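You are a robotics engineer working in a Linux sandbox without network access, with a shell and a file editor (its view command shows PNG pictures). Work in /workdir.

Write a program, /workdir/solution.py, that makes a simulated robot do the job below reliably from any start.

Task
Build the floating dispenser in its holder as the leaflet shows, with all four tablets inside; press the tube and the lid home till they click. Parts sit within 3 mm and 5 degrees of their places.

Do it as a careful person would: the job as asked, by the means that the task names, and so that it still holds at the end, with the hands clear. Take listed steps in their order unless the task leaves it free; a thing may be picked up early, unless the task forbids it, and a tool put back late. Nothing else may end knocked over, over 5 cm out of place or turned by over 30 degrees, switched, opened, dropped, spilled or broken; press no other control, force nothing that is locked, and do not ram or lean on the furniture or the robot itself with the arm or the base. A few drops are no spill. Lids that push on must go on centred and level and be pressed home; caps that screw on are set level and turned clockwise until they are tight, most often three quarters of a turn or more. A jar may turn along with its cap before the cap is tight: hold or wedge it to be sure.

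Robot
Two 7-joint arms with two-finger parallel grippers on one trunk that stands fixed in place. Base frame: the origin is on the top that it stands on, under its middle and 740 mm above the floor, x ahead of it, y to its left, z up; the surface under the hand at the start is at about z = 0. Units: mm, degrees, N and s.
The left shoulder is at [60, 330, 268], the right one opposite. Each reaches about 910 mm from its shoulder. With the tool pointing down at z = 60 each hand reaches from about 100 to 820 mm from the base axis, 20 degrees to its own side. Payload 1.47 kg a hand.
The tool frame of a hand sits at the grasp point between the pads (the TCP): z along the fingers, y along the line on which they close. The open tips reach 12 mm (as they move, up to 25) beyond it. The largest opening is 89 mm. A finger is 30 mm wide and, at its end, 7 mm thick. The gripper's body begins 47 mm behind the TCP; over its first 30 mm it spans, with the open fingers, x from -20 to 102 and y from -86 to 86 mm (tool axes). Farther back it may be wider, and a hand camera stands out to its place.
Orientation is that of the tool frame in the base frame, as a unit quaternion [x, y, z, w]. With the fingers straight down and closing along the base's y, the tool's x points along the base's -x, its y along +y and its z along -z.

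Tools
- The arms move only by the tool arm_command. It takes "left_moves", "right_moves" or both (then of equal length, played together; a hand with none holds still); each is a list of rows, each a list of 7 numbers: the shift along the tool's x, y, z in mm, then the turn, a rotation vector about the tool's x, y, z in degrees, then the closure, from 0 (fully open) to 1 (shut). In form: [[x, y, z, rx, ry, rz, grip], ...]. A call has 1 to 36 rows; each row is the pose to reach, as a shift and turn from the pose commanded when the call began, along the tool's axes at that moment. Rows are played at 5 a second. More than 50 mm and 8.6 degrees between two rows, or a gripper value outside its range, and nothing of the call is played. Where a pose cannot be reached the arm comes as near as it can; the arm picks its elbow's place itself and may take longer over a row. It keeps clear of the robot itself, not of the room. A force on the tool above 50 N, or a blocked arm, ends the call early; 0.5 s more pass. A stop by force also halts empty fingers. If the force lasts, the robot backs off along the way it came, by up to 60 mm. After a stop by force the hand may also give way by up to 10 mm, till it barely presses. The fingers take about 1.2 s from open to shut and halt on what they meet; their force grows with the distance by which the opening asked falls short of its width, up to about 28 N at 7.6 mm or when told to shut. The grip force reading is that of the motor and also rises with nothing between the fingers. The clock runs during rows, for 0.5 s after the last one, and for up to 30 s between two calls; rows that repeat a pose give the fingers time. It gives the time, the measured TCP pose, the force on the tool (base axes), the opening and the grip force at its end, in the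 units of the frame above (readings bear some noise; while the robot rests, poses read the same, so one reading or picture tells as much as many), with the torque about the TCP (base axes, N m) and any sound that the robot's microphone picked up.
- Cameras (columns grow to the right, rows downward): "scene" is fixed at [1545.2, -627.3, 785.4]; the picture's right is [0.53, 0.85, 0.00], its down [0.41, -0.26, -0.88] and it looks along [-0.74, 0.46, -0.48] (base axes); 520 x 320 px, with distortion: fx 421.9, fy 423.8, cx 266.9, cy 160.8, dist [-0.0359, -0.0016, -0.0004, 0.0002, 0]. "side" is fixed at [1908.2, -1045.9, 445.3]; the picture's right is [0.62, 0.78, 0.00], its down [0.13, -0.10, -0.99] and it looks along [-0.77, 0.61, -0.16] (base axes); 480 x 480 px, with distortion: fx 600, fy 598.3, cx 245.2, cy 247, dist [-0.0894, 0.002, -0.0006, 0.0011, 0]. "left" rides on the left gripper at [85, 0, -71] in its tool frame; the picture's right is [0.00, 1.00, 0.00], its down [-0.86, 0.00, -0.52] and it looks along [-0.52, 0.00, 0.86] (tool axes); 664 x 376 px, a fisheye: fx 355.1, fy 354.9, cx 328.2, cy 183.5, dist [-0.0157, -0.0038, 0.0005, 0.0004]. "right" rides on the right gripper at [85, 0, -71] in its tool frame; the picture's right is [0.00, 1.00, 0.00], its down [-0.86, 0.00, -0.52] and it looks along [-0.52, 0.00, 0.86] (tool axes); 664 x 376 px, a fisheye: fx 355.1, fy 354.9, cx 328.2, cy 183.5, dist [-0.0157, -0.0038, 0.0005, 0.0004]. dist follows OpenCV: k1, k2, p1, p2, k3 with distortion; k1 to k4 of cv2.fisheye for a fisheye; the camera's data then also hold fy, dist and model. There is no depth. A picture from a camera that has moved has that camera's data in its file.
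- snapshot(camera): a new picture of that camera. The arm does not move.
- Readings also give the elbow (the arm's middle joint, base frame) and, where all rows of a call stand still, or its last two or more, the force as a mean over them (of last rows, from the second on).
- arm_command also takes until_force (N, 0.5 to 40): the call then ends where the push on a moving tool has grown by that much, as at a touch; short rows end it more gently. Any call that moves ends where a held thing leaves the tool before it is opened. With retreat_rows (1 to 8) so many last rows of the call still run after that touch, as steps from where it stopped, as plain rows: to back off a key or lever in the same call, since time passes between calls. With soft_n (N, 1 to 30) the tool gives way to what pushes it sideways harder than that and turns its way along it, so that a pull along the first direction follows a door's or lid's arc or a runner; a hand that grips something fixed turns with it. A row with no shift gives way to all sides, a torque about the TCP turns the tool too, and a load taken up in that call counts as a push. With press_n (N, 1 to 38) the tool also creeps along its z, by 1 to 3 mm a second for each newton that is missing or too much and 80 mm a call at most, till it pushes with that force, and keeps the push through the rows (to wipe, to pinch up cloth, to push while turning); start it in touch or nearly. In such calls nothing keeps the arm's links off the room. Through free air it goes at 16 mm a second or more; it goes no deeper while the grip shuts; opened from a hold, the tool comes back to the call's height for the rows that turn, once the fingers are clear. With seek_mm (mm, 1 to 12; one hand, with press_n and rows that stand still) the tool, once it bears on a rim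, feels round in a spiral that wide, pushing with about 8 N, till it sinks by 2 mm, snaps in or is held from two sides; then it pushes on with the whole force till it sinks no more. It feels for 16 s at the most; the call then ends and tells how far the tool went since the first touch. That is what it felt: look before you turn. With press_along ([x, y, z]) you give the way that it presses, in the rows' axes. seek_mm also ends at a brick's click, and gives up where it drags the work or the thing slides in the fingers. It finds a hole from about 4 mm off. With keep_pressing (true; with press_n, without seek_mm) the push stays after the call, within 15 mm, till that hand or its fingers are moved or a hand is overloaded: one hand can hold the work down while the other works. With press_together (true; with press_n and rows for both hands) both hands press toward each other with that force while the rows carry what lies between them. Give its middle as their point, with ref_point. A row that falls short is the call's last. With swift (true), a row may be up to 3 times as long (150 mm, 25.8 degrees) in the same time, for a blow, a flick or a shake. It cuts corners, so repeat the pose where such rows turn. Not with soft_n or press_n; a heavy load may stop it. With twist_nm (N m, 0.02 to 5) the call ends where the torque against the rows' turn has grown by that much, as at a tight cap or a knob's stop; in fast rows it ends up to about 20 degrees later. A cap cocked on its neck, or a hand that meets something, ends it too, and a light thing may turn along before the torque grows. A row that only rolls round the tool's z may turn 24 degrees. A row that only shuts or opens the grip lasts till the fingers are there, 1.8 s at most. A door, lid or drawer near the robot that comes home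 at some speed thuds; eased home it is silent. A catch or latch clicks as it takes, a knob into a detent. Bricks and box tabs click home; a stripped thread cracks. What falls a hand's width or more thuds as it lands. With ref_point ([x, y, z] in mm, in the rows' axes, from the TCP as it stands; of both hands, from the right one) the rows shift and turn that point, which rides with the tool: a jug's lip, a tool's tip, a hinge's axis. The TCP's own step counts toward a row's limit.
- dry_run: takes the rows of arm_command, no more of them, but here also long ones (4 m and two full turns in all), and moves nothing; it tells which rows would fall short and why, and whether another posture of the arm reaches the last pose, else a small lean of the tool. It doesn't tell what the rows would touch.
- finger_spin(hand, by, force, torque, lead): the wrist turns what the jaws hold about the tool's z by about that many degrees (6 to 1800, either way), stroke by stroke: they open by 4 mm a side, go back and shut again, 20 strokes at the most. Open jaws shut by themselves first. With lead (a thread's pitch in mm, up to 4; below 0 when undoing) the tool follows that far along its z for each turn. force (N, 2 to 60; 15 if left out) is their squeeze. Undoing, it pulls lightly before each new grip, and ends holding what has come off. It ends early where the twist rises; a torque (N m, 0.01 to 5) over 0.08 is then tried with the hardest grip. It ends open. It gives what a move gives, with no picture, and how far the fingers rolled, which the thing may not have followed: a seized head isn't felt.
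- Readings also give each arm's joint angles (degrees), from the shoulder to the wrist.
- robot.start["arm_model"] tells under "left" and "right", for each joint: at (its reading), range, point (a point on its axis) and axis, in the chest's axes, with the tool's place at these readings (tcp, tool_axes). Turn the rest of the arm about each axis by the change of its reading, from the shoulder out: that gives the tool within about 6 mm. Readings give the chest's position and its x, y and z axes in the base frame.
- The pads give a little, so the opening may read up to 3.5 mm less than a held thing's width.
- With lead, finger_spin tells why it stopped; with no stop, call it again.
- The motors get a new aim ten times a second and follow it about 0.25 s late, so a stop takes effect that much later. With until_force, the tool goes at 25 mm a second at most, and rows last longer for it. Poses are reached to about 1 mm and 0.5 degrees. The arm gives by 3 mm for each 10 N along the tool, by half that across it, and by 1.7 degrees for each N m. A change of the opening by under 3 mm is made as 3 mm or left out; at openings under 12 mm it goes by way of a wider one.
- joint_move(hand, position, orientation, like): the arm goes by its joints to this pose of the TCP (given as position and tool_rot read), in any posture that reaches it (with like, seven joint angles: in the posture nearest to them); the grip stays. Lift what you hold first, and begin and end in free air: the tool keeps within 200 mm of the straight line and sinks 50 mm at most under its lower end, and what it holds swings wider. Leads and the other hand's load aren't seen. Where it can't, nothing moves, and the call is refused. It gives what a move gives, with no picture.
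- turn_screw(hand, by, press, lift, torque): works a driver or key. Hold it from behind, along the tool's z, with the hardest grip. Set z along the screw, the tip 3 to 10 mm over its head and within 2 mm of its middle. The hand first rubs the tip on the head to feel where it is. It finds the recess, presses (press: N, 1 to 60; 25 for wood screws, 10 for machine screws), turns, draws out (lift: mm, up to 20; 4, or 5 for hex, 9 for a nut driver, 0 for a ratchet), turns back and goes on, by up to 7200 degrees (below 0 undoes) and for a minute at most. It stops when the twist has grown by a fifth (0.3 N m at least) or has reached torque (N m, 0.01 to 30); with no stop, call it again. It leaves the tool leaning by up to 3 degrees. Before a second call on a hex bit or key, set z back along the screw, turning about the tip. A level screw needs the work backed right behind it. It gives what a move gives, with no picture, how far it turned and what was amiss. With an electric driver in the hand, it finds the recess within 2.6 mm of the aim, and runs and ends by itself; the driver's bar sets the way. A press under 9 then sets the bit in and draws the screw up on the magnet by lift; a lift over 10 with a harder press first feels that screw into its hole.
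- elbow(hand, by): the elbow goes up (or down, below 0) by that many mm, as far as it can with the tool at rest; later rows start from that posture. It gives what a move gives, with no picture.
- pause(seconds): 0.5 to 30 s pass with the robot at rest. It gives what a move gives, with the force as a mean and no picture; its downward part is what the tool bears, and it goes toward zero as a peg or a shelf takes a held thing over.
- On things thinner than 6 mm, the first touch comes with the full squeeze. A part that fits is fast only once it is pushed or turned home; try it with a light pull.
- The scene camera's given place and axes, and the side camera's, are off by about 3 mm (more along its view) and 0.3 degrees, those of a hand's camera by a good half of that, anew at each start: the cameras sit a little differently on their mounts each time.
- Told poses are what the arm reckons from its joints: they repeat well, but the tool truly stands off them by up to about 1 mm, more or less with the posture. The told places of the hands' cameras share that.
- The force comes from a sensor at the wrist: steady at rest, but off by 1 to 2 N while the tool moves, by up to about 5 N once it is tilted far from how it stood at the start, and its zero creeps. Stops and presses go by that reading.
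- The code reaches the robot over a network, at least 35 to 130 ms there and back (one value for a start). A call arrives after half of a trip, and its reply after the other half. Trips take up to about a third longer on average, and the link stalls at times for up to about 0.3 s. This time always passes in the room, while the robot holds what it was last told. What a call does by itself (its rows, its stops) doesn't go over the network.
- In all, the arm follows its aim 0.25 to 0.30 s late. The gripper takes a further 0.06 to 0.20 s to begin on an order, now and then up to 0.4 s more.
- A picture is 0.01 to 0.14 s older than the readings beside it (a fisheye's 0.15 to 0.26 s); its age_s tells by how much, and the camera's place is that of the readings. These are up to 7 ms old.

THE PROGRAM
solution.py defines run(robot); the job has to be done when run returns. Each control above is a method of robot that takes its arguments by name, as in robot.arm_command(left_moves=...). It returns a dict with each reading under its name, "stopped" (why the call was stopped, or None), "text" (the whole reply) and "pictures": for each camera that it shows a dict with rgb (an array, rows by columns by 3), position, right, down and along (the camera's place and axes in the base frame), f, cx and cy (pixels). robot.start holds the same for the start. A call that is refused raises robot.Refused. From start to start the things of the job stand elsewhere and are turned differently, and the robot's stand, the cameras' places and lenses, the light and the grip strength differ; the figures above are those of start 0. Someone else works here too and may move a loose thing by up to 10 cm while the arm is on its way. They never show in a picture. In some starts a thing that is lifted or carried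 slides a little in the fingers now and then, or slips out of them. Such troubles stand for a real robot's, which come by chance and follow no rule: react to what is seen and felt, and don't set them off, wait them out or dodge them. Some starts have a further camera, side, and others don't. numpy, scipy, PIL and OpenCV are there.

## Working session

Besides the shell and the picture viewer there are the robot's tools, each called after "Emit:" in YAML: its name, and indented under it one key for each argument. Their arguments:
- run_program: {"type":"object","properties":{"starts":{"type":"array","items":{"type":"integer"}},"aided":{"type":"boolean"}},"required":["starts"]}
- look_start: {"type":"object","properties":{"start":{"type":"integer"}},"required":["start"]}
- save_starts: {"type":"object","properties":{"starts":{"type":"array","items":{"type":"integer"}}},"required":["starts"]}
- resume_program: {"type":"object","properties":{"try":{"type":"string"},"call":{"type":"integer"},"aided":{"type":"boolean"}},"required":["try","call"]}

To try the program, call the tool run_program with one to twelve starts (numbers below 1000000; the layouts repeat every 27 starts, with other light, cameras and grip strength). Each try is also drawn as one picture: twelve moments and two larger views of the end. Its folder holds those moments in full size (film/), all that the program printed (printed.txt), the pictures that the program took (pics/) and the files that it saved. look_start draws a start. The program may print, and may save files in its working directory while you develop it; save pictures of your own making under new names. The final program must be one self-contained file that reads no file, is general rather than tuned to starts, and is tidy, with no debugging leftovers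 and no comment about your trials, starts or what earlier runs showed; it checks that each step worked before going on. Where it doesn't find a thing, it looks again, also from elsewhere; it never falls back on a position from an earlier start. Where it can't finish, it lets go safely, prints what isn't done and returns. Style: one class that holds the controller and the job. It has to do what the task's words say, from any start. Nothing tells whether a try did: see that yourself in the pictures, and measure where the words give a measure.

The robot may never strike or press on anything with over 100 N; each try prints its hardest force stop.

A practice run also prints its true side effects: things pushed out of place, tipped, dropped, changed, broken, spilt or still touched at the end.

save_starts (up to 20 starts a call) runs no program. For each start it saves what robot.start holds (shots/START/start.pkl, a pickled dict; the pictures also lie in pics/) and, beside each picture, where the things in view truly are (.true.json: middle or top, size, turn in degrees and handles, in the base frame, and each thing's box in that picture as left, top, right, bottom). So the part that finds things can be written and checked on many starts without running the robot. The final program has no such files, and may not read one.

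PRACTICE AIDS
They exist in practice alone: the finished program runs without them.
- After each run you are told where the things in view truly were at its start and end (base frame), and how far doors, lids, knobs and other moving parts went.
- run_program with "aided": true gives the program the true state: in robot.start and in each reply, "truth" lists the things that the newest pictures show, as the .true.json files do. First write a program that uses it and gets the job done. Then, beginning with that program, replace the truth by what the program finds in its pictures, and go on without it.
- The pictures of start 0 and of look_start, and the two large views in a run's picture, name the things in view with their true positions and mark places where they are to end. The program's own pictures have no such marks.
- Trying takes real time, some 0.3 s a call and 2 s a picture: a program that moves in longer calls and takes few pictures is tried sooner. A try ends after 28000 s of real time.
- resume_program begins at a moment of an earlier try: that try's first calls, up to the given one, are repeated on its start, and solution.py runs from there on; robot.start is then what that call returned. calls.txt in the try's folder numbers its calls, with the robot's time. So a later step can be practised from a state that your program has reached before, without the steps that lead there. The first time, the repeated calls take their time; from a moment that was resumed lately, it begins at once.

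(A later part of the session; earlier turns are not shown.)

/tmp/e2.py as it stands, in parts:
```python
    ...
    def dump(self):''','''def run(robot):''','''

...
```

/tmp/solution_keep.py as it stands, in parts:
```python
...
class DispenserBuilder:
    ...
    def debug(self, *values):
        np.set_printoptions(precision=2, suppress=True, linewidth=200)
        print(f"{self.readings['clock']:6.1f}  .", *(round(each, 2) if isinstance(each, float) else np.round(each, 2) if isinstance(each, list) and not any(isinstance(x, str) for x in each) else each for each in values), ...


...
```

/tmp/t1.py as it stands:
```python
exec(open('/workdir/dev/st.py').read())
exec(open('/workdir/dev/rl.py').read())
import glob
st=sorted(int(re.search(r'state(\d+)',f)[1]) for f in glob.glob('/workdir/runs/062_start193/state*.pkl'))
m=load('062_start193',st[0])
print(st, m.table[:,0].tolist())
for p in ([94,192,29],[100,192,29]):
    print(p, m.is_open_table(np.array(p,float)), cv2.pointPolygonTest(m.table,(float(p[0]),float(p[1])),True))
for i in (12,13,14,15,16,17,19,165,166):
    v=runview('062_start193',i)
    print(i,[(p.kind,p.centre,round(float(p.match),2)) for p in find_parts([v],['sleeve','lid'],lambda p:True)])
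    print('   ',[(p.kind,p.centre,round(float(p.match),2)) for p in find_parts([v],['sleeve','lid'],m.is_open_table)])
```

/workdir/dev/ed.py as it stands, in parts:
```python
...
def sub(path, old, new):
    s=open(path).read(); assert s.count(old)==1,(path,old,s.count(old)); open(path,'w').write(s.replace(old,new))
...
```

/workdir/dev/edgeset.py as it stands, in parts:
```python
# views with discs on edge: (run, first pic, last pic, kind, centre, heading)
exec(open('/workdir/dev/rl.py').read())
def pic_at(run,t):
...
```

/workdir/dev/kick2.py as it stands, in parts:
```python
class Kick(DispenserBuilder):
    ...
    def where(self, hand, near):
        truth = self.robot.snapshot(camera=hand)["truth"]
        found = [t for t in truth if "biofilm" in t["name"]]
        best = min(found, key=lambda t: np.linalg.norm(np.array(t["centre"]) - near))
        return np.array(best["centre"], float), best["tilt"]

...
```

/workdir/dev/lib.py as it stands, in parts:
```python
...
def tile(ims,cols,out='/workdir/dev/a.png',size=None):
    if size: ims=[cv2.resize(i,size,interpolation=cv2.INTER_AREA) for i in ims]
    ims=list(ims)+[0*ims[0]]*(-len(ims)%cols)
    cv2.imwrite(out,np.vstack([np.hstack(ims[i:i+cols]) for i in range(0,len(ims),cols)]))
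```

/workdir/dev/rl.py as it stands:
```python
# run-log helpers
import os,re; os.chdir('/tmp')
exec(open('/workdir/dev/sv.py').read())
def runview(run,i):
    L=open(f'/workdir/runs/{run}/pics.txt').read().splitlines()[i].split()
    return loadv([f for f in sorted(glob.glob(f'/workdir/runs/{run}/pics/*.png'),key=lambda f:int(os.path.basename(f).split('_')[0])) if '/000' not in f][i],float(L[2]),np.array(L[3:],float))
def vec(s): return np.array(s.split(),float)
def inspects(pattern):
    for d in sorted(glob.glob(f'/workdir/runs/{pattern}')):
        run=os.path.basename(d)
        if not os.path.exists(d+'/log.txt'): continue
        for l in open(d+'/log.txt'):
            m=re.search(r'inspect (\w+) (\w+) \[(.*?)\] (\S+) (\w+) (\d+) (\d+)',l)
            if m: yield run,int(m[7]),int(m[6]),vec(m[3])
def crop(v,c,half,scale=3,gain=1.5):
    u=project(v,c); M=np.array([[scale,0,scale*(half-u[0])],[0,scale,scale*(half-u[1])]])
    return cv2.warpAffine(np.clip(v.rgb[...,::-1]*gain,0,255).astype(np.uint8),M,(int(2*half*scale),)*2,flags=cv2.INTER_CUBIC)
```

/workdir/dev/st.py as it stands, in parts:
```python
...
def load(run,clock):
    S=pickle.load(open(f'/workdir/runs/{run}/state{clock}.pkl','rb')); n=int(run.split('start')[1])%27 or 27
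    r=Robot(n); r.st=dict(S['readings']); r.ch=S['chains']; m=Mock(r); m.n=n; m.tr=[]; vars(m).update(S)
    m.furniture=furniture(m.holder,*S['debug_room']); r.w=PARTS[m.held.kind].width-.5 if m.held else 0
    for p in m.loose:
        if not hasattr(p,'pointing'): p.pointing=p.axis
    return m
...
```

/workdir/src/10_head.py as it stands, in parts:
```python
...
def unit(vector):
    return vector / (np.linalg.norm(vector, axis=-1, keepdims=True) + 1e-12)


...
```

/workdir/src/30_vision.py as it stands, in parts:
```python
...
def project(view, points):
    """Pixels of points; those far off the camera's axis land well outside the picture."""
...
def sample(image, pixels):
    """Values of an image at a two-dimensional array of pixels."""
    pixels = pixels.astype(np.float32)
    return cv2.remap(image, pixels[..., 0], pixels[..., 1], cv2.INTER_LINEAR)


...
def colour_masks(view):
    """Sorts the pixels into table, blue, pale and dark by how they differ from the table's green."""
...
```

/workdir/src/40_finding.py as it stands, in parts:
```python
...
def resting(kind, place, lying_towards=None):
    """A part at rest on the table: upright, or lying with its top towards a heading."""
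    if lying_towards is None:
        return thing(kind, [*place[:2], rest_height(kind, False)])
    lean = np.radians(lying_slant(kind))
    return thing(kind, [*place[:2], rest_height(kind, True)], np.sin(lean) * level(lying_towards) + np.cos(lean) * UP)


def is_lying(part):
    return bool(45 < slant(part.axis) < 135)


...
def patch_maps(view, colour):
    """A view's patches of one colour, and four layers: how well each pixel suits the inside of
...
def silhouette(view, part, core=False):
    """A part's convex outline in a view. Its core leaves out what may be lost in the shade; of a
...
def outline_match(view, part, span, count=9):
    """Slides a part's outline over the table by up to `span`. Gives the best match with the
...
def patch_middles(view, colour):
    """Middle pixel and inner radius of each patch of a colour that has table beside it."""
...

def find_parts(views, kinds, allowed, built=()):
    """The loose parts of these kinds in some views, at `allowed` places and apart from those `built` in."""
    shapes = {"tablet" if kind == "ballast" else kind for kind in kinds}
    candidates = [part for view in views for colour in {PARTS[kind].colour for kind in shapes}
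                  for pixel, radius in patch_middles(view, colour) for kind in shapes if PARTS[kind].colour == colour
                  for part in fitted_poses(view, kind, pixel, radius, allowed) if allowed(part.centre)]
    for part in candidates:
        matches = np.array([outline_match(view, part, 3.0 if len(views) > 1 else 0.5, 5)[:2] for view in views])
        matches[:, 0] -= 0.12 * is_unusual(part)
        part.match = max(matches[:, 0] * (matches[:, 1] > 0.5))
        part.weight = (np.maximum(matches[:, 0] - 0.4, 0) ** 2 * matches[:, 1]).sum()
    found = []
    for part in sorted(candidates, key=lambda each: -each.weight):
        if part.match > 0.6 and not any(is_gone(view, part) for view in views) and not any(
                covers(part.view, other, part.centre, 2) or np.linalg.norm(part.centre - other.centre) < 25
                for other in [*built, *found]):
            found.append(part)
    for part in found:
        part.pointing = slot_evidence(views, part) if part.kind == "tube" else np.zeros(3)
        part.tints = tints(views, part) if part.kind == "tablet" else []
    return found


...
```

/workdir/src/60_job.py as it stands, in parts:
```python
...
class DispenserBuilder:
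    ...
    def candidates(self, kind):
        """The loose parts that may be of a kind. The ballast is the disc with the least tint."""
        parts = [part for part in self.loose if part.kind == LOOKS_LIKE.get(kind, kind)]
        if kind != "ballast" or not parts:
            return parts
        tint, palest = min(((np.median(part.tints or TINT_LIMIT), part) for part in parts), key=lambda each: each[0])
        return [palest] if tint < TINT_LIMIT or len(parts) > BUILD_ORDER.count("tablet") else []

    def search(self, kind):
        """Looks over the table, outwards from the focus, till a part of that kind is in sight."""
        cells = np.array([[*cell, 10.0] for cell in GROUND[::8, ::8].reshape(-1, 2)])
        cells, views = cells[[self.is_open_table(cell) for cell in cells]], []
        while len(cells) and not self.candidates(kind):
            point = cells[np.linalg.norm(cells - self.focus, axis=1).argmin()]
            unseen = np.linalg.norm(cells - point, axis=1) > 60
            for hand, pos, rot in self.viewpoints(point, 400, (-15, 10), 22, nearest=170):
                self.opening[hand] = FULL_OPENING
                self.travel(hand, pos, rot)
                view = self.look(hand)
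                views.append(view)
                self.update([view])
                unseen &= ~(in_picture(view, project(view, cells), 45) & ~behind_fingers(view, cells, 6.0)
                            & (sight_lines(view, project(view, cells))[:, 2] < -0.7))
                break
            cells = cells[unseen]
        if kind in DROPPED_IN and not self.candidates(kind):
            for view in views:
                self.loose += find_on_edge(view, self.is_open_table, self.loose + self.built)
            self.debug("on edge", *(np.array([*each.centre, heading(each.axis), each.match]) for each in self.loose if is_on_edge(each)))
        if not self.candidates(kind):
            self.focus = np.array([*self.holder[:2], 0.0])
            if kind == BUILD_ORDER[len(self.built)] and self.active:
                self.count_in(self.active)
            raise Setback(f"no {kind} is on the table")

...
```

```bash
cd /workdir; cat src/30_vision.py | sed -n 1,110p; cat > /tmp/t2.py <<'E'
exec(open('/workdir/dev/rl.py').read())
ims=[]
c=np.array([94,192,29.])
for i in (12,13,14,16,17,165):
    v=runview('062_start193',i)
    M=colour_masks(v)
    print(i,outline_match(v,resting('sleeve',c),3.0), [(p,round(r,1)) for p,r in patch_middles(v,'blue')], np.linalg.norm(c-v.pos)/v.pos[2])
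    ims.append(crop(v,c,50,2.3,1.0))
    u=project(v,c)
    lay=patch_maps(v,'blue')[1]
    img=(np.dstack([M['blue'],M['table'],M['dark']])*255).astype(np.uint8)
    sc=2.3;half=50
    A=np.array([[sc,0,sc*(half-u[0])],[0,sc,sc*(half-u[1])]])
    im=cv2.warpAffine(img,A,(230,230),flags=cv2.INTER_NEAREST)
    cv2.polylines(im,[((silhouette(v,resting('sleeve',c))-u+half)*sc).astype(np.int32)],True,(255,255,255))
    ims.append(im)
tile(ims,6)
E
python /tmp/t2.py
```

```text
# ------------------------------------------------------------------------------------------
# Cameras
# ------------------------------------------------------------------------------------------
LEAST_GREEN = 0.17   # keeps the wall from being taken for the table where little of the table shows


def make_view(picture, opening=None):
    """A picture with its camera. For a hand camera, `opening` is that of the fingers."""
    left, _, right = np.linalg.svd(np.array([picture["right"], picture["down"], picture["along"]], float))
    view = SimpleNamespace(
        rgb=np.asarray(picture["rgb"])[..., :3].astype(np.float32), pos=np.array(picture["position"], float),
        rot=left @ right, focal=np.array([picture["f"], picture.get("fy", picture["f"])], float),
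        middle=np.array([picture["cx"], picture["cy"]], float), fisheye=picture.get("model") == "fisheye",
        dist=np.array(picture.get("dist", [0.0] * 5), float), opening=opening, masks=None)
    view.smooth = cv2.GaussianBlur(view.rgb, (0, 0), 0.7)
    if opening is not None:
        sin, cos = np.sin(np.radians(CAMERA_PITCH)), np.cos(np.radians(CAMERA_PITCH))
        view.tool_rot = view.rot.T @ np.array([[0, 1, 0], [-cos, 0, -sin], [-sin, 0, cos]])
        view.tool_pos = view.pos - view.tool_rot @ CAMERA_PLACE
    return view


def remounted(view, mount):
    """The view with its camera shifted and turned by `mount` (six numbers, camera axes)."""
    return SimpleNamespace(**{**vars(view), "pos": view.pos + mount[:3] @ view.rot, "rot": turn(mount[3:]) @ view.rot})


def distortion(view, value):
    square, k = value * value, view.dist
    if view.fisheye:
        return 1 + square * (k[0] + square * (k[1] + square * (k[2] + square * k[3])))
    return 1 + square * (k[0] + square * k[1])


def project(view, points):
    """Pixels of points; those far off the camera's axis land well outside the picture."""
    local = (np.asarray(points, float) - view.pos) @ view.rot.T
    across = np.hypot(local[..., 0], local[..., 1]) + 1e-9
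    angle = np.arctan2(across, local[..., 2])
    spread = np.minimum(angle, 1.5) if view.fisheye else np.tan(np.minimum(angle, 1.0))
    return local[..., :2] * (spread * distortion(view, spread) / across)[..., None] * view.focal + view.middle


def sight_lines(view, pixels):
    offset = (np.asarray(pixels, float) - view.middle) / view.focal
    radius = np.hypot(offset[..., 0], offset[..., 1]) + 1e-9
    spread = radius
    for _ in range(5):
        spread = radius / distortion(view, spread)
    angle = spread if view.fisheye else np.arctan(spread)
    return np.concatenate([offset * (np.sin(angle) / radius)[..., None], np.cos(angle)[..., None]], -1) @ view.rot


def at_height(view, pixels, height):
    """Where the sight lines of pixels meet a level plane."""
    lines = sight_lines(view, pixels)
    return view.pos + lines * ((height - view.pos[2]) / np.minimum(lines[..., 2], -1e-3))[..., None]


def in_picture(view, pixels, margin=0.0):
    size = np.array(view.rgb.shape[1::-1]) - 1
    return ((pixels >= margin) & (pixels <= size - margin)).all(-1)


def sample(image, pixels):
    """Values of an image at a two-dimensional array of pixels."""
    pixels = pixels.astype(np.float32)
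    return cv2.remap(image, pixels[..., 0], pixels[..., 1], cv2.INTER_LINEAR)


def finger_boxes(opening):
    """The fingers and their links as boxes (low corner, high corner) in the tool frame."""
    tip, half = tip_reach(opening), opening / 2
    one = [((-15, half, tip - 20), (15, half + 7, tip)),
           ((-15, half, tip - 52), (15, half + 14, tip - 18)),
           ((-15, half + 2, tip - 75), (15, half + 30, tip - 40))]
    return np.array(one + [((low[0], -high[1], low[2]), (high[0], -low[1], high[2])) for low, high in one], float)


def behind_fingers(view, points, margin=0.0):
    """Which points the fingers hide from the hand's camera."""
    if view.opening is None:
        return np.zeros(len(points), bool)
    eye = (view.pos - view.tool_pos) @ view.tool_rot
    lines = (points - view.pos) @ view.tool_rot + 1e-9
    boxes = finger_boxes(view.opening) + np.array([-margin, margin])[:, None]
    cuts = (boxes[:, :, None, :] - eye) / lines
    enter, leave = cuts.min(1).max(-1), cuts.max(1).min(-1)
    return ((enter < leave) & (enter > 0) & (enter < 1)).any(0)


def colour_masks(view):
    """Sorts the pixels into table, blue, pale and dark by how they differ from the table's green."""
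    if view.masks is None:
        logs = np.log(cv2.GaussianBlur(view.rgb, (0, 0), 1.3) + 4)
        green = 2 * logs[..., 1] - logs[..., 0] - logs[..., 2]
        blue = logs[..., 2] - logs[..., 1]
        light = np.log(view.smooth.mean(-1) + 4)
        usable = (blue < 0.05) & (light > 3.5)
        likely = usable & (green > np.clip(LEAST_GREEN, *np.percentile(green[usable], [85, 98]) - 0.1))
        strength = np.median(green[likely])
        green, blue, light = green - strength, blue - np.median(blue[likely]), light - np.median(light[likely])
        is_blue = (blue > 0.33) & (logs[..., 2] - logs[..., 0] > 0.3)
        is_table = (green > -0.4 * strength) & (light < 0.38) & ~is_blue
        rest = ~is_table & ~is_blue
        free = np.ones(light.shape, bool)
        if view.opening is not None:
            grid = np.stack(np.meshgrid(np.arange(0, light.shape[1], 4), np.arange(0, light.shape[0], 4)), -1)
            hidden = behind_fingers(view, view.pos + 500 * sight_lines(view, grid).reshape(-1, 3), 0.8)
            free = ~np.kron(hidden.reshape(grid.shape[:2]), np.ones((4, 4), bool))[:light.shape[0], :light.shape[1]]
12 (np.float32(0.5929736), np.float32(1.0), array([-0.75,  0.  ,  0.  ])) [(array([398, 195]), np.float64(30.2))] 1.2821510519807258
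13 (np.float32(0.5283272), np.float32(1.0), array([-1.5 ,  0.75,  0.  ])) [(array([386, 188]), np.float64(20.0)), (array([314,  16]), np.float64(16.0))] 1.214374772211737
14 (np.float32(0.5429108), np.float32(1.0), array([0. , 1.5, 0. ])) [(array([298,  94]), np.float64(22.5)), (array([324, 279]), np.float64(20.4))] 1.0751382530915177
16 (np.float32(0.5789869), np.float32(1.0), array([0.  , 0.75, 0.  ])) [(array([373, 193]), np.float64(20.9)), (array([346, 349]), np.float64(17.3))] 1.2433344760447633
17 (np.float32(0.575078), np.float32(1.0), array([0.75, 0.75, 0.  ])) [(array([102,  75]), np.float64(21.2))] 1.1820759748075007
165 (np.float32(0.5284835), np.float32(1.0), array([0.75, 1.5 , 0.  ])) [(array([260, 141]), np.float64(21.8)), (array([371, 287]), np.float64(19.9))] 1.097781322895505Traceback (most recent call last):
  File "/tmp/t2.py", line 17, in <module>
    tile(ims,6)
    ~~~~^^^^^^^
  File "<string>", line 18, in tile
    return _nx.concatenate(arrs, 1, dtype=dtype, casting=casting)
           ~~~~~~~~~~~~~~~^^^^^^^^^^^^^^^^^^^^^^^^^^^^^^^^^^^^^^^
ValueError: all the input array dimensions except for the concatenation axis must match exactly, but along dimension 0, the array at index 0 has size 229 and the array at index 1 has size 230
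```

```bash
cd /workdir; sed -n 110,116p src/30_vision.py; sed -i 's/2\.3,1\.0/2.5,1.0/; s/sc=2.3/sc=2.5/; s/(230,230)/(250,250)/' /tmp/t2.py; python /tmp/t2.py >/dev/null; grep -n "sleeve" src/20_parts.py src/10_head.py
```

```text
            free = ~np.kron(hidden.reshape(grid.shape[:2]), np.ones((4, 4), bool))[:light.shape[0], :light.shape[1]]
        view.masks = dict(table=is_table & free, blue=is_blue & free, pale=rest & (light > -0.05) & free,
                          dark=rest & (light <= -0.05) & free, free=free, green=1 + green / strength, light=light)
    return view.masks


# ------------------------------------------------------------------------------------------
src/20_parts.py:24:    "sleeve": round_part(
src/20_parts.py:61:TOP_RIMS = {"sleeve": [(25.8, 58), (23.5, 58)], "tube": [(22.2, 125), (20.1, 125)], "float": [(68.2, 14)],
src/20_parts.py:63:TOP_FACES = {"sleeve": (24.7, 58), "ballast": (9, 13), "tube": (21.1, 125), "float": (45, 21.8), "lid": (14, 17)}
src/20_parts.py:64:BUILD_ORDER = ("sleeve", "ballast", "tube", "tablet", "tablet", "tablet", "tablet", "float", "lid")
src/20_parts.py:67:OPEN_END = {"sleeve": 1, "lid": -1}     # which way along its axis a cup is open
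src/20_parts.py:74:TIPPING_OPENING, TIPPING_START, TIPPING_STROKE = 50.0, 16.5, 21.0   # for the ballast on its edge in the sleeve
src/10_head.py:1:"""Builds the floating dispenser in its holder, in the leaflet's order: flow sleeve, ballast
```

View /workdir/dev/a.png

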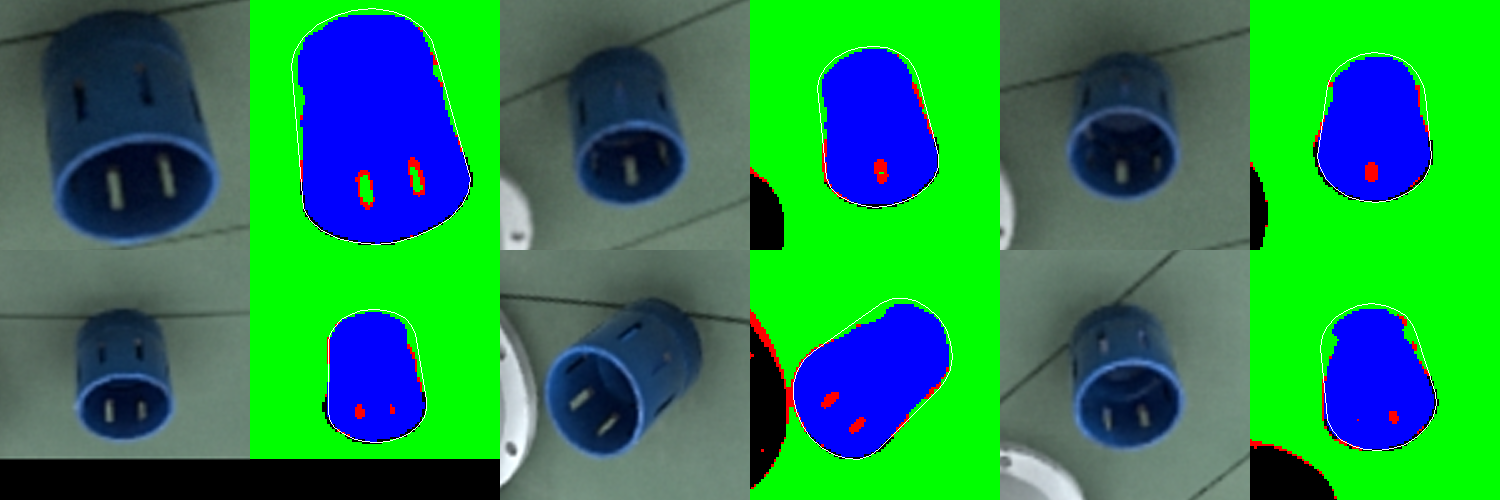

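```bash
cd /workdir; ls dev; sed -n 1,60p src/20_parts.py; cat dev/sv.py; cat > /tmp/t3.py <<'E'
exec(open('/workdir/dev/rl.py').read())
np.set_printoptions(precision=2,suppress=True,linewidth=220)
c=np.array([94,192,29.])
for i in (12,14,165):
    v=runview('062_start193',i)
    logs=np.log(cv2.GaussianBlur(v.rgb,(0,0),1.3)+4); M=colour_masks(v)
    b=logs[...,2]-logs[...,1]; b-=np.median(b[M['table']]); br=logs[...,2]-logs[...,0]
    d=unit((v.pos-c)*[1,1,0])
    P=np.array([c*[1,1,0]+d*r for r in (40,34,30,28)]+[c*[1,1,0]+d*25.8+[0,0,z] for z in (0,2,4,6,9,12,20,30,45)])
    px=project(v,P)[None]
    print(i,'b-g',sample(b,px)[0]); print('   b-r',sample(br,px)[0]); print('   green',sample(M['green'],px)[0]); print('   light',sample(M['light'],px)[0])
    print('   table b-g pct',np.percentile(b[ndimage.binary_erosion(M['table'],iterations=5)],[50,99,99.9,99.99]))
E
python /tmp/t3.py
```

```text
a.png
b.png
ba.py
base.py
build.sh
cam.py
d1.py
d2.py
d3.py
debug.py
drop.py
ed.py
edge.py
edgeset.py
fallen.py
flip.py
inject.py
kick.py
kick2.py
kicks.py
kin.py
lib.py
lint.py
lst.py
meas.py
mock.py
mock2.py
mock3.py
mock4.py
mockall.sh
mount1_left.npy
mount1_right.npy
pv.py
rel.py
rel2.py
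resume.py
rl.py
rooms.pkl
sheet.py
spare.py
st.py
sv.py
t1.py
t2.py
t3.py
t4.py
tip.py
truth.py
v1.py
v2.py
v3.py
v4.py
v5.py
v6.py
v7.py
x_a.py
x_dry.py
x_press.py
x_survey.py
# ------------------------------------------------------------------------------------------
# The parts
# ------------------------------------------------------------------------------------------
def round_part(colour, section, rims, walls, outline, core, **more):
    """A body of revolution. `section` is its (radius, height) polygon, `rims` are the circles
    that show as edges, `walls` its cylinders (radius, from, to); the circles `outline` bound its
    patch of colour from outside and `core` from inside. Heights are kept from the part's middle."""
    section = np.array(section, float)
    radius, height = section.max(0)
    solid = np.zeros((int(height * 4) + 9, int(radius * 4) + 9), np.uint8)
    cv2.fillPoly(solid, [np.round(section * 4 + [0, 4]).astype(np.int32)], 1)
    solid = cv2.erode(solid, np.ones((5, 5), np.uint8))
    middle = np.array([0.0, height / 2])
    return SimpleNamespace(
        colour=colour, radius=radius, height=height, solid=solid,
        rims=np.array(rims, float) - middle, outline=np.array(outline, float) - middle,
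        core=np.array(core, float) - middle,
        walls=np.array(walls, float).reshape(-1, 3) - [0.0, height / 2, height / 2], **more)


# width: where it is gripped; grip: height of the finger tips over its foot for building it in;
# lowest: the same for shifting or turning it; seat: height of its foot in the finished dispenser.
PARTS = {
    "sleeve": round_part(
        "blue",
        [(0, 0), (25, 0), (26, 1), (26, 58), (23.5, 58), (23.5, 18), (18, 18), (18, 4), (0, 4)],
        rims=[(25.8, 58), (23.5, 58), (25.6, 0.6)], walls=[(26, 2, 56)],
        outline=[(25.6, 0.5), (26, 58)], core=[(25.6, 0.5), (26, 58)],
        width=52.0, grip=36.0, lowest=25.0, seat=12.0),
    "ballast": round_part(
        "pale", [(0, 0), (15.5, 0), (17, 1.5), (17, 11.5), (15.5, 13), (0, 13)],
        rims=[(15.4, 13), (17, 1.5)], walls=[],
        outline=[(17, 2), (17, 12)], core=[(16, 0.5), (16, 12.5)],
        width=34.0, grip=4.5, lowest=3.0, seat=16.5),
    "tube": round_part(
        "pale",
        [(0, 0), (20.5, 0), (22.2, 2), (22.2, 69.5), (28, 69.5), (28, 73.5), (22.2, 73.5),
         (22.2, 125), (20.1, 125), (20.1, 3.5), (0, 3.5)],
        rims=[(20.7, 125), (28, 73.5), (28, 70), (22, 1.5)],
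        walls=[(22.2, 4, 68), (22.2, 76, 123)],
        outline=[(21.5, 0.5), (28, 69.5), (28, 73.5), (22.2, 125)], core=[(21.5, 1), (22.2, 125)],
        width=44.4, grip=76.0, lowest=76.0, seat=30.5),
    "tablet": round_part(
        "pale", [(0, 0), (15.8, 0), (18, 2.3), (18, 13.7), (15.8, 16), (0, 16)],
        rims=[(16, 16), (18, 13.7), (18, 2.3), (16, 0)], walls=[(18, 4, 12)],
        outline=[(17.5, 4), (17.5, 15)], core=[(16.5, 0.5), (16.5, 15.5)],
        width=36.0, grip=7.0, lowest=3.0, seat=34.0),
    "float": round_part(
        "pale",
        [(22.5, 0), (50, 0), (68.4, 9), (68.4, 14), (60, 19), (27.8, 25), (27.8, 38), (22.5, 38)],
        rims=[(27.7, 37.7), (22.5, 37.7), (67.6, 14)], walls=[],
        outline=[(68, 14), (27.8, 38)], core=[(66, 15)],
        width=55.6, grip=27.0, lowest=26.5, seat=104.0),
    "lid": round_part(
        "blue", [(22.7, 0), (26.4, 0), (26.4, 16), (25.4, 17), (0, 17), (0, 13), (22.7, 13)],
        rims=[(26.2, 16.4), (26.2, 0.5), (22.7, 0)], walls=[(26.4, 4, 13)],
        outline=[(26.3, 0.5), (26.3, 16.4)], core=[(26.3, 0.5), (26.3, 16.4)],
        width=52.8, grip=5.0, lowest=3.0, seat=142.5),
}
# What shows from above once a part is built in: its edges, and a circle on its upper face.
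exec(open('/workdir/dev/lib.py').read()); exec(open('/workdir/dev/truth.py').read())
NAMES={'flow sleeve':'sleeve','ballast weight':'ballast','biofilm tablet':'tablet','float':'float','tablet tube':'tube','dispenser lid':'lid','leaflet':'leaflet'}
def survey(s):
    d=sorted(glob.glob(f'/workdir/runs/01[234]_start{s}'))[-1]
    fs=[f for f in sorted(glob.glob(d+'/pics/*.png')) if '/000' not in f]
    return [loadv(f,None if 'scene' in f else 88.7) for f in fs]
def true_things(s):
    T=truth(s)
    for f in glob.glob(f'/workdir/runs/01[34]_start{s}/truth.pkl'): T+=pickle.load(open(f,'rb'))
    out={}
    for t in T: out[(t['name'],round(t['centre'][0]),round(t['centre'][1]))]=thing(NAMES.get(t['name'],t['name']),t['centre'],yaw=t['yaw'],tilt=t['tilt'])
    return list(out.values())
def mask_image(v):
    m=colour_masks(v); im=np.zeros(v.rgb.shape,np.uint8)
    for k,c in(('table',(0,120,0)),('blue',(255,80,0)),('pale',(255,255,255)),('dark',(90,90,90))): im[m[k]]=c
    return im
def bgr(v,gain=1.2): return np.clip(v.rgb[...,::-1]*gain,0,255).astype(np.uint8)
12 b-g [ 0.   -0.    0.    0.02  0.1   0.24  0.42  0.5   0.51  0.54  0.55  0.55  0.57]
   b-r [0.06 0.07 0.07 0.08 0.2  0.47 0.84 1.01 1.09 1.2  1.16 1.32 1.36]
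   green [1.01 1.05 1.05 0.98 0.88 0.81 0.85 0.89 1.05 1.19 1.02 1.53 1.49]
   light [-0.25 -0.34 -0.45 -0.45 -0.65 -1.07 -1.33 -1.3  -1.25 -1.16 -0.99 -0.94 -0.75]
   table b-g pct [-0.    0.02  0.27  0.3 ]
14 b-g [-0.   -0.01  0.02  0.07  0.18  0.25  0.32  0.38  0.44  0.48  0.44  0.43  0.55]
   b-r [0.07 0.06 0.09 0.17 0.38 0.51 0.65 0.77 0.9  0.98 0.85 0.64 1.04]
   green [1.06 1.07 0.99 0.93 0.88 0.88 0.89 0.91 0.92 0.91 0.76 0.13 0.65]
   light [-0.3  -0.38 -0.45 -0.52 -0.8  -0.94 -1.03 -1.03 -1.03 -1.06 -0.97 -0.84 -0.61]
   table b-g pct [-0.    0.02  0.03  0.05]
165 b-g [0.01 0.01 0.02 0.05 0.14 0.21 0.28 0.35 0.43 0.47 0.43 0.45 0.53]
   b-r [0.09 0.1  0.11 0.16 0.31 0.43 0.58 0.72 0.89 0.97 0.83 0.92 1.16]
   green [1.01 1.01 0.98 0.93 0.86 0.83 0.82 0.82 0.86 0.87 0.69 0.84 1.06]
   light [-0.16 -0.25 -0.3  -0.39 -0.66 -0.84 -0.98 -1.07 -1.1  -1.08 -0.83 -0.76 -0.69]
   table b-g pct [-0.    0.02  0.02  0.12]
```

```bash
cd /workdir; cat dev/lib.py | head -30; cat dev/ed.py; cat > /tmp/t4.py <<'E'
# compare colour rules on run pictures: matches of parts found, and what is found by only one of the rules
import sys
exec(open('/workdir/dev/rl.py').read())
import pickle, random
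src=open('/workdir/src/30_vision.py').read()
old='is_blue = (blue > 0.33) & (logs[..., 2] - logs[..., 0] > 0.3)'
assert old in src
a=src.index('def colour_masks'); 
fn=src[a:src.index('# -----',a)]
rules={'old':fn,'new':fn.replace(old,'not_red = logs[..., 2] - logs[..., 0]; is_blue = (blue > np.where(not_red > 0.45, 0.22, 0.33)) & (not_red > 0.3)')}
runs=[os.path.basename(d) for d in sorted(glob.glob('/workdir/runs/0[56]*_start*')) if os.path.exists(d+'/pics.txt')]
random.seed(int(sys.argv[1])); out=[]
for k in range(110):
    run=random.choice(runs); n=len(open(f'/workdir/runs/{run}/pics.txt').read().splitlines())
    if n<15: continue
    i=random.randrange(0,12) if k%3 else random.randrange(n)
    res={}
    try:
        for name,f in rules.items():
            exec(f,globals()); v=runview(run,i)
            res[name]=[(p.kind,p.centre,float(p.match),is_lying(p)) for p in find_parts([v],['sleeve','lid','float','tube','tablet'],lambda p:100<p[0]<750 and abs(p[1])<600)]
    except IndexError: continue
    out.append((run,i,res))
pickle.dump(out,open(f'/tmp/cmp{sys.argv[1]}.pkl','wb'))
E
(timeout 560 python /tmp/t4.py 1 & timeout 560 python /tmp/t4.py 2; wait); cat > /tmp/t5.py <<'E'
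import pickle,numpy as np,collections
np.set_printoptions(precision=2,suppress=True)
D=pickle.load(open('/tmp/cmp1.pkl','rb'))+pickle.load(open('/tmp/cmp2.pkl','rb'))
P=collections.defaultdict(list)
for run,i,r in D:
    for a,b in (('old','new'),('new','old')):
        for p in r[a]:
            q=[x for x in r[b] if x[0]==p[0] and np.linalg.norm(x[1]-p[1])<15]
            if not q: print('only',a,run,i,p)
            elif a=='old': P[p[0]].append((p[2],q[0][2],np.linalg.norm(q[0][1]-p[1])))
for k,v in P.items():
    v=np.array(v); print(k,len(v),np.percentile(v[:,0],[2,10,50]),np.percentile(v[:,1],[2,10,50]),np.percentile(v[:,2],[50,95]))
E
python /tmp/t5.py
```

```text
import glob,json,sys,os,pickle,time
for _f in sorted(glob.glob('/workdir/src/*.py')): exec(compile(open(_f).read(),_f,'exec'))
np.set_printoptions(precision=2,suppress=True,linewidth=200)
def loadv(png,opening=None,mount=None):
    p=json.load(open(png[:-4]+'.json')); p['rgb']=cv2.imread(png)[...,::-1]
    v=make_view(p,opening); return v if mount is None else remounted(v,mount)
def draw(v,parts,half=None,scale=3,gain=1.5,shape=None):
    im=cv2.resize(np.clip(v.rgb[...,::-1]*gain,0,255).astype(np.uint8),None,fx=scale,fy=scale,interpolation=cv2.INTER_CUBIC)
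    for p in parts:
        P,_=visible_edges(shape or PARTS[p.kind],p.centre,p.axis,v.pos); P=P[~behind_fingers(v,P,.3)]
        for u in (project(v,P)+.5)*scale-.5: cv2.circle(im,(int(round(u[0])),int(round(u[1]))),1,(0,0,255),-1)
    if half:
        u=np.clip((project(v,parts[0].centre)*scale).astype(int),0,[im.shape[1],im.shape[0]]); h=int(half*scale); im=cv2.copyMakeBorder(im,h,h,h,h,0)[u[1]:u[1]+2*h,u[0]:u[0]+2*h]
    return im
def tile(ims,cols,out='/workdir/dev/a.png',size=None):
    if size: ims=[cv2.resize(i,size,interpolation=cv2.INTER_AREA) for i in ims]
    ims=list(ims)+[0*ims[0]]*(-len(ims)%cols)
    cv2.imwrite(out,np.vstack([np.hstack(ims[i:i+cols]) for i in range(0,len(ims),cols)]))
P,V,F,A,J=['/workdir/src/%s.py'%n for n in ('20_parts','30_vision','40_finding','50_arms','60_job')]; H='/workdir/src/10_head.py'
def sub(path, old, new):
    s=open(path).read(); assert s.count(old)==1,(path,old,s.count(old)); open(path,'w').write(s.replace(old,new))
def between(path, a, b, new):
    s=open(path).read(); assert s.count(a)==1,(a,s.count(a)); i=s.index(a); j=s.index(b,i); open(path,'w').write(s[:i]+new+s[j:])
only new 060_start7 1 ('sleeve', array([480.43, 108.94,  29.  ]), 0.6530575752258301, False)
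only new 059_start7 1 ('sleeve', array([481.95, 109.12,  29.  ]), 0.6194325685501099, False)
only new 062_start191 5 ('sleeve', array([282.18,  87.83,  29.  ]), 0.686152458190918, False)
only new 059_start2 2 ('sleeve', array([275.53,  91.07,  29.  ]), 0.7362833023071289, False)
tablet 442 [0.66 0.88 0.94] [0.66 0.88 0.94] [0. 0.]
lid 93 [0.64 0.75 0.83] [0.65 0.76 0.84] [0.   0.47]
float 67 [0.7  0.78 0.83] [0.7  0.77 0.83] [0.   0.86]
sleeve 50 [0.61 0.66 0.74] [0.64 0.68 0.79] [0.   0.81]
tube 120 [0.6  0.61 0.68] [0.6  0.61 0.68] [0. 0.]
```

```bash
cd /workdir; for r in 060_start7 062_start191 059_start2; do grep -m1 holder runs/$r/log.txt; grep -m1 "locate sleeve" runs/$r/log.txt; done; grep -h "no .* is on the table" runs/0[4-6]*/log.txt | awk '{print $5}' | sort | uniq -c; grep -l "is on the table" runs/0[4-6]*/log.txt
```

```text
   7.6 s  holder at [495. -20.], 10 parts in sight
 154.7  . locate sleeve [478.1  115.17  29.  ] [0.53 0.15 0.  ] 0.0 0.0 0.62 0.83 [] 0.0 21
  12.7  . holder [275. -50.   0.] 10
  70.3  . locate sleeve [281.87  92.2   29.  ] [-0.08  0.46  0.  ] 0.0 0.0 0.85 0.68 [] 0.0 10
   8.0 s  holder at [275. -50.], 9 parts in sight
 175.1  . locate sleeve [281.31  92.61  29.  ] [-0.46  0.24  0.  ] 0.0 0.0 0.81 0.89 True [] 0.0 22
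     15 ballast
      2 float
      8 sleeve
     16 tablet
runs/040_start17/log.txt
runs/040_start20/log.txt
runs/040_start7/log.txt
runs/041_start1/log.txt
runs/043_start3/log.txt
runs/056_start179/log.txt
runs/058_start1/log.txt
runs/058_start2/log.txt
runs/058_start3/log.txt
runs/058_start5/log.txt
runs/058_start6/log.txt
runs/058_start7/log.txt
runs/062_start193/log.txt
```

```bash
cd /workdir; cp -r src /tmp/src_before_shade; cat > /tmp/e1.py <<'E'
exec(open('/workdir/dev/ed.py').read())
sub(V,'''        is_blue = (blue > 0.33) & (logs[..., 2] - logs[..., 0] > 0.3)
''','''        cold = logs[..., 2] - logs[..., 0]
        is_blue = ((blue > 0.33) & (cold > 0.3)) | ((blue > 0.22) & (cold > 0.45))
''')
sub(F,'''def find_parts(views, kinds, allowed, built=()):
    """The loose parts of these kinds in some views, at `allowed` places and apart from those `built` in."""''',
'''def find_parts(views, kinds, allowed, known, least_match=0.6):
    """The loose parts of these kinds in some views, at `allowed` places and apart from the `known` parts."""''')
sub(F,"if part.match > 0.6 and not any(is_gone","if part.match > least_match and not any(is_gone")
sub(F,"for other in [*built, *found]):\n            found.append(part)","for other in [*known, *found]):\n            found.append(part)")
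sub(J,'''        """Looks over the table, outwards from the focus, till a part of that kind is in sight."""''',
'''        """Looks over the table, outwards from the focus, till a part of that kind is in sight. If none
        is, a disc on its edge or a poorer likeness will do."""''')
sub(J,'''        if not self.candidates(kind):
            self.focus = np.array([*self.holder[:2], 0.0])''','''        elif not self.candidates(kind):
            self.loose += find_parts(views, [kind], self.is_open_table, self.loose + self.built, 0.5)[:1]
            self.debug("poorer", *(np.array([*each.centre, each.match]) for each in self.candidates(kind)))
        if not self.candidates(kind):
            self.focus = np.array([*self.holder[:2], 0.0])''')
E
python /tmp/e1.py; grep -n "find_parts" src/*.py dev/*.py | cut -c1-150; cat > /tmp/t6.py <<'E'
exec(open('/workdir/dev/st.py').read())
exec(open('/workdir/dev/rl.py').read())
# lenient pass on the views of fruitless searches
for f in sorted(glob.glob('/workdir/runs/05[68]*/log.txt')+glob.glob('/workdir/runs/062_start193/log.txt')):
    run=f.split('/')[-2]; n=0
    for l in open(f):
        mm=re.match(r'\s*([\d.]+) s  setback: no (\w+) is on the table',l)
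        if mm and n<1:
            n+=1; clock=round(float(mm[1]))
            c=[g for g in (clock,clock-1,clock+1) if os.path.exists(f'/workdir/runs/{run}/state{g}.pkl')][0]
            m=load(run,c); last=m.pics
            views=[runview(run,i) for i in range(last-12,last+1)]
            t=time.process_time()
            for kind in ('sleeve','tube','float','lid'):
                r=find_parts(views,[kind],m.is_open_table,m.loose+m.built,0.5)
                print(run,mm[2],kind,[(p.centre,round(float(p.match),2)) for p in r], [p.centre for p in m.loose if p.kind==kind] if r else '')
            print('  t',time.process_time()-t)
E
python /tmp/t6.py
```

```text
src/40_finding.py:385:def find_parts(views, kinds, allowed, known, least_match=0.6):
src/60_job.py:323:        for part in find_parts(views, wanted, self.is_open_table, self.built):
src/60_job.py:422:            self.loose += find_parts(views, [kind], self.is_open_table, self.loose + self.built, 0.5)[:1]
dev/t3.py:11:    P=find_parts(V,set(BUILD_ORDER),al); t=time.time()-t
056_start179 tablet sleeve [] 
056_start179 tablet tube [] 
056_start179 tablet float [] 
056_start179 tablet lid [] 
  t 1.659329316
058_start1 tablet sleeve [] 
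058_start1 tablet tube [(array([172.15, 386.33,  62.5 ]), 0.59), (array([621.76, 568.34,  62.5 ]), 0.58)] []
058_start1 tablet float [] 
058_start1 tablet lid [] 
  t 1.5165981360000003
058_start2 ballast sleeve [] 
058_start2 ballast tube [] 
058_start2 ballast float [] 
058_start2 ballast lid [] 
  t 2.098665834
058_start3 ballast sleeve [] 
058_start3 ballast tube [(array([ 75.97, 455.9 ,  62.5 ]), 0.51)] [array([123.32, 127.64,  27.3 ])]
058_start3 ballast float [] 
058_start3 ballast lid [] 
  t 1.66396429
058_start5 ballast sleeve [] 
058_start5 ballast tube [(array([-18.29, 139.61,  62.5 ]), 0.52), (array([ -36.39, -217.74,   62.5 ]), 0.55)] [array([ 775.82, -165.16,   27.3 ])]
058_start5 ballast float [] 
058_start5 ballast lid [] 
  t 2.0839775629999995
058_start6 tablet sleeve [] 
058_start6 tablet tube [(array([   2.62, -159.  ,   62.5 ]), 0.56)] []
058_start6 tablet float [] 
058_start6 tablet lid [] 
  t 1.609352328
058_start7 tablet sleeve [] 
058_start7 tablet tube [(array([ 196.47, -346.24,   62.5 ]), 0.62)] []
058_start7 tablet float [] 
058_start7 tablet lid [] 
  t 1.4648319059999988
062_start193 sleeve sleeve [(array([ 92.76, 190.64,  29.  ]), 0.83)] []
062_start193 sleeve tube [(array([ 680.12, -265.38,   62.5 ]), 0.52)] [array([333.33, 266.08,  27.3 ])]
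062_start193 sleeve float [] 
062_start193 sleeve lid [(array([ 73.19, 183.12,  26.4 ]), 0.5)] [array([302.62, 162.11,   8.5 ])]
  t 2.3387623580000003
```

```bash
cd /workdir; cp /tmp/src_before_shade/40_finding.py /tmp/src_before_shade/60_job.py src/; diff -r src /tmp/src_before_shade; python /tmp/t1.py 2>&1 | sed -n '4,40p' | grep -v "^    " | cut -c1-150; bash dev/build.sh
```

```text
diff -r src/30_vision.py /tmp/src_before_shade/30_vision.py
103,104c103
<         cold = logs[..., 2] - logs[..., 0]
<         is_blue = ((blue > 0.33) & (cold > 0.3)) | ((blue > 0.22) & (cold > 0.45))
---
>         is_blue = (blue > 0.33) & (logs[..., 2] - logs[..., 0] > 0.3)
12 [('sleeve', array([ 93.87, 191.99,  29.  ]), 0.72)]
13 [('lid', array([303.21, 164.18,   8.5 ]), 0.87), ('sleeve', array([ 94.02, 192.42,  29.  ]), 0.7)]
14 [('lid', array([303.8 , 163.61,   8.5 ]), 0.88), ('sleeve', array([ 94.66, 192.93,  29.  ]), 0.68)]
15 [('lid', array([302.86, 163.61,   8.5 ]), 0.87), ('sleeve', array([ 92.94, 193.74,  29.  ]), 0.72)]
16 [('lid', array([303.36, 164.38,   8.5 ]), 0.87), ('sleeve', array([ 94.  , 193.48,  29.  ]), 0.75)]
17 [('sleeve', array([ 93.65, 192.76,  29.  ]), 0.72)]
19 [('lid', array([302.83, 164.42,   8.5 ]), 0.85), ('sleeve', array([ 94.57, 193.43,  29.  ]), 0.67)]
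165 [('lid', array([304.49, 164.48,   8.5 ]), 0.9), ('sleeve', array([ 94.52, 193.15,  29.  ]), 0.71)]
166 [('lid', array([304.09, 164.24,   8.5 ]), 0.85), ('sleeve', array([ 95.24, 192.57,  29.  ]), 0.7)]
```

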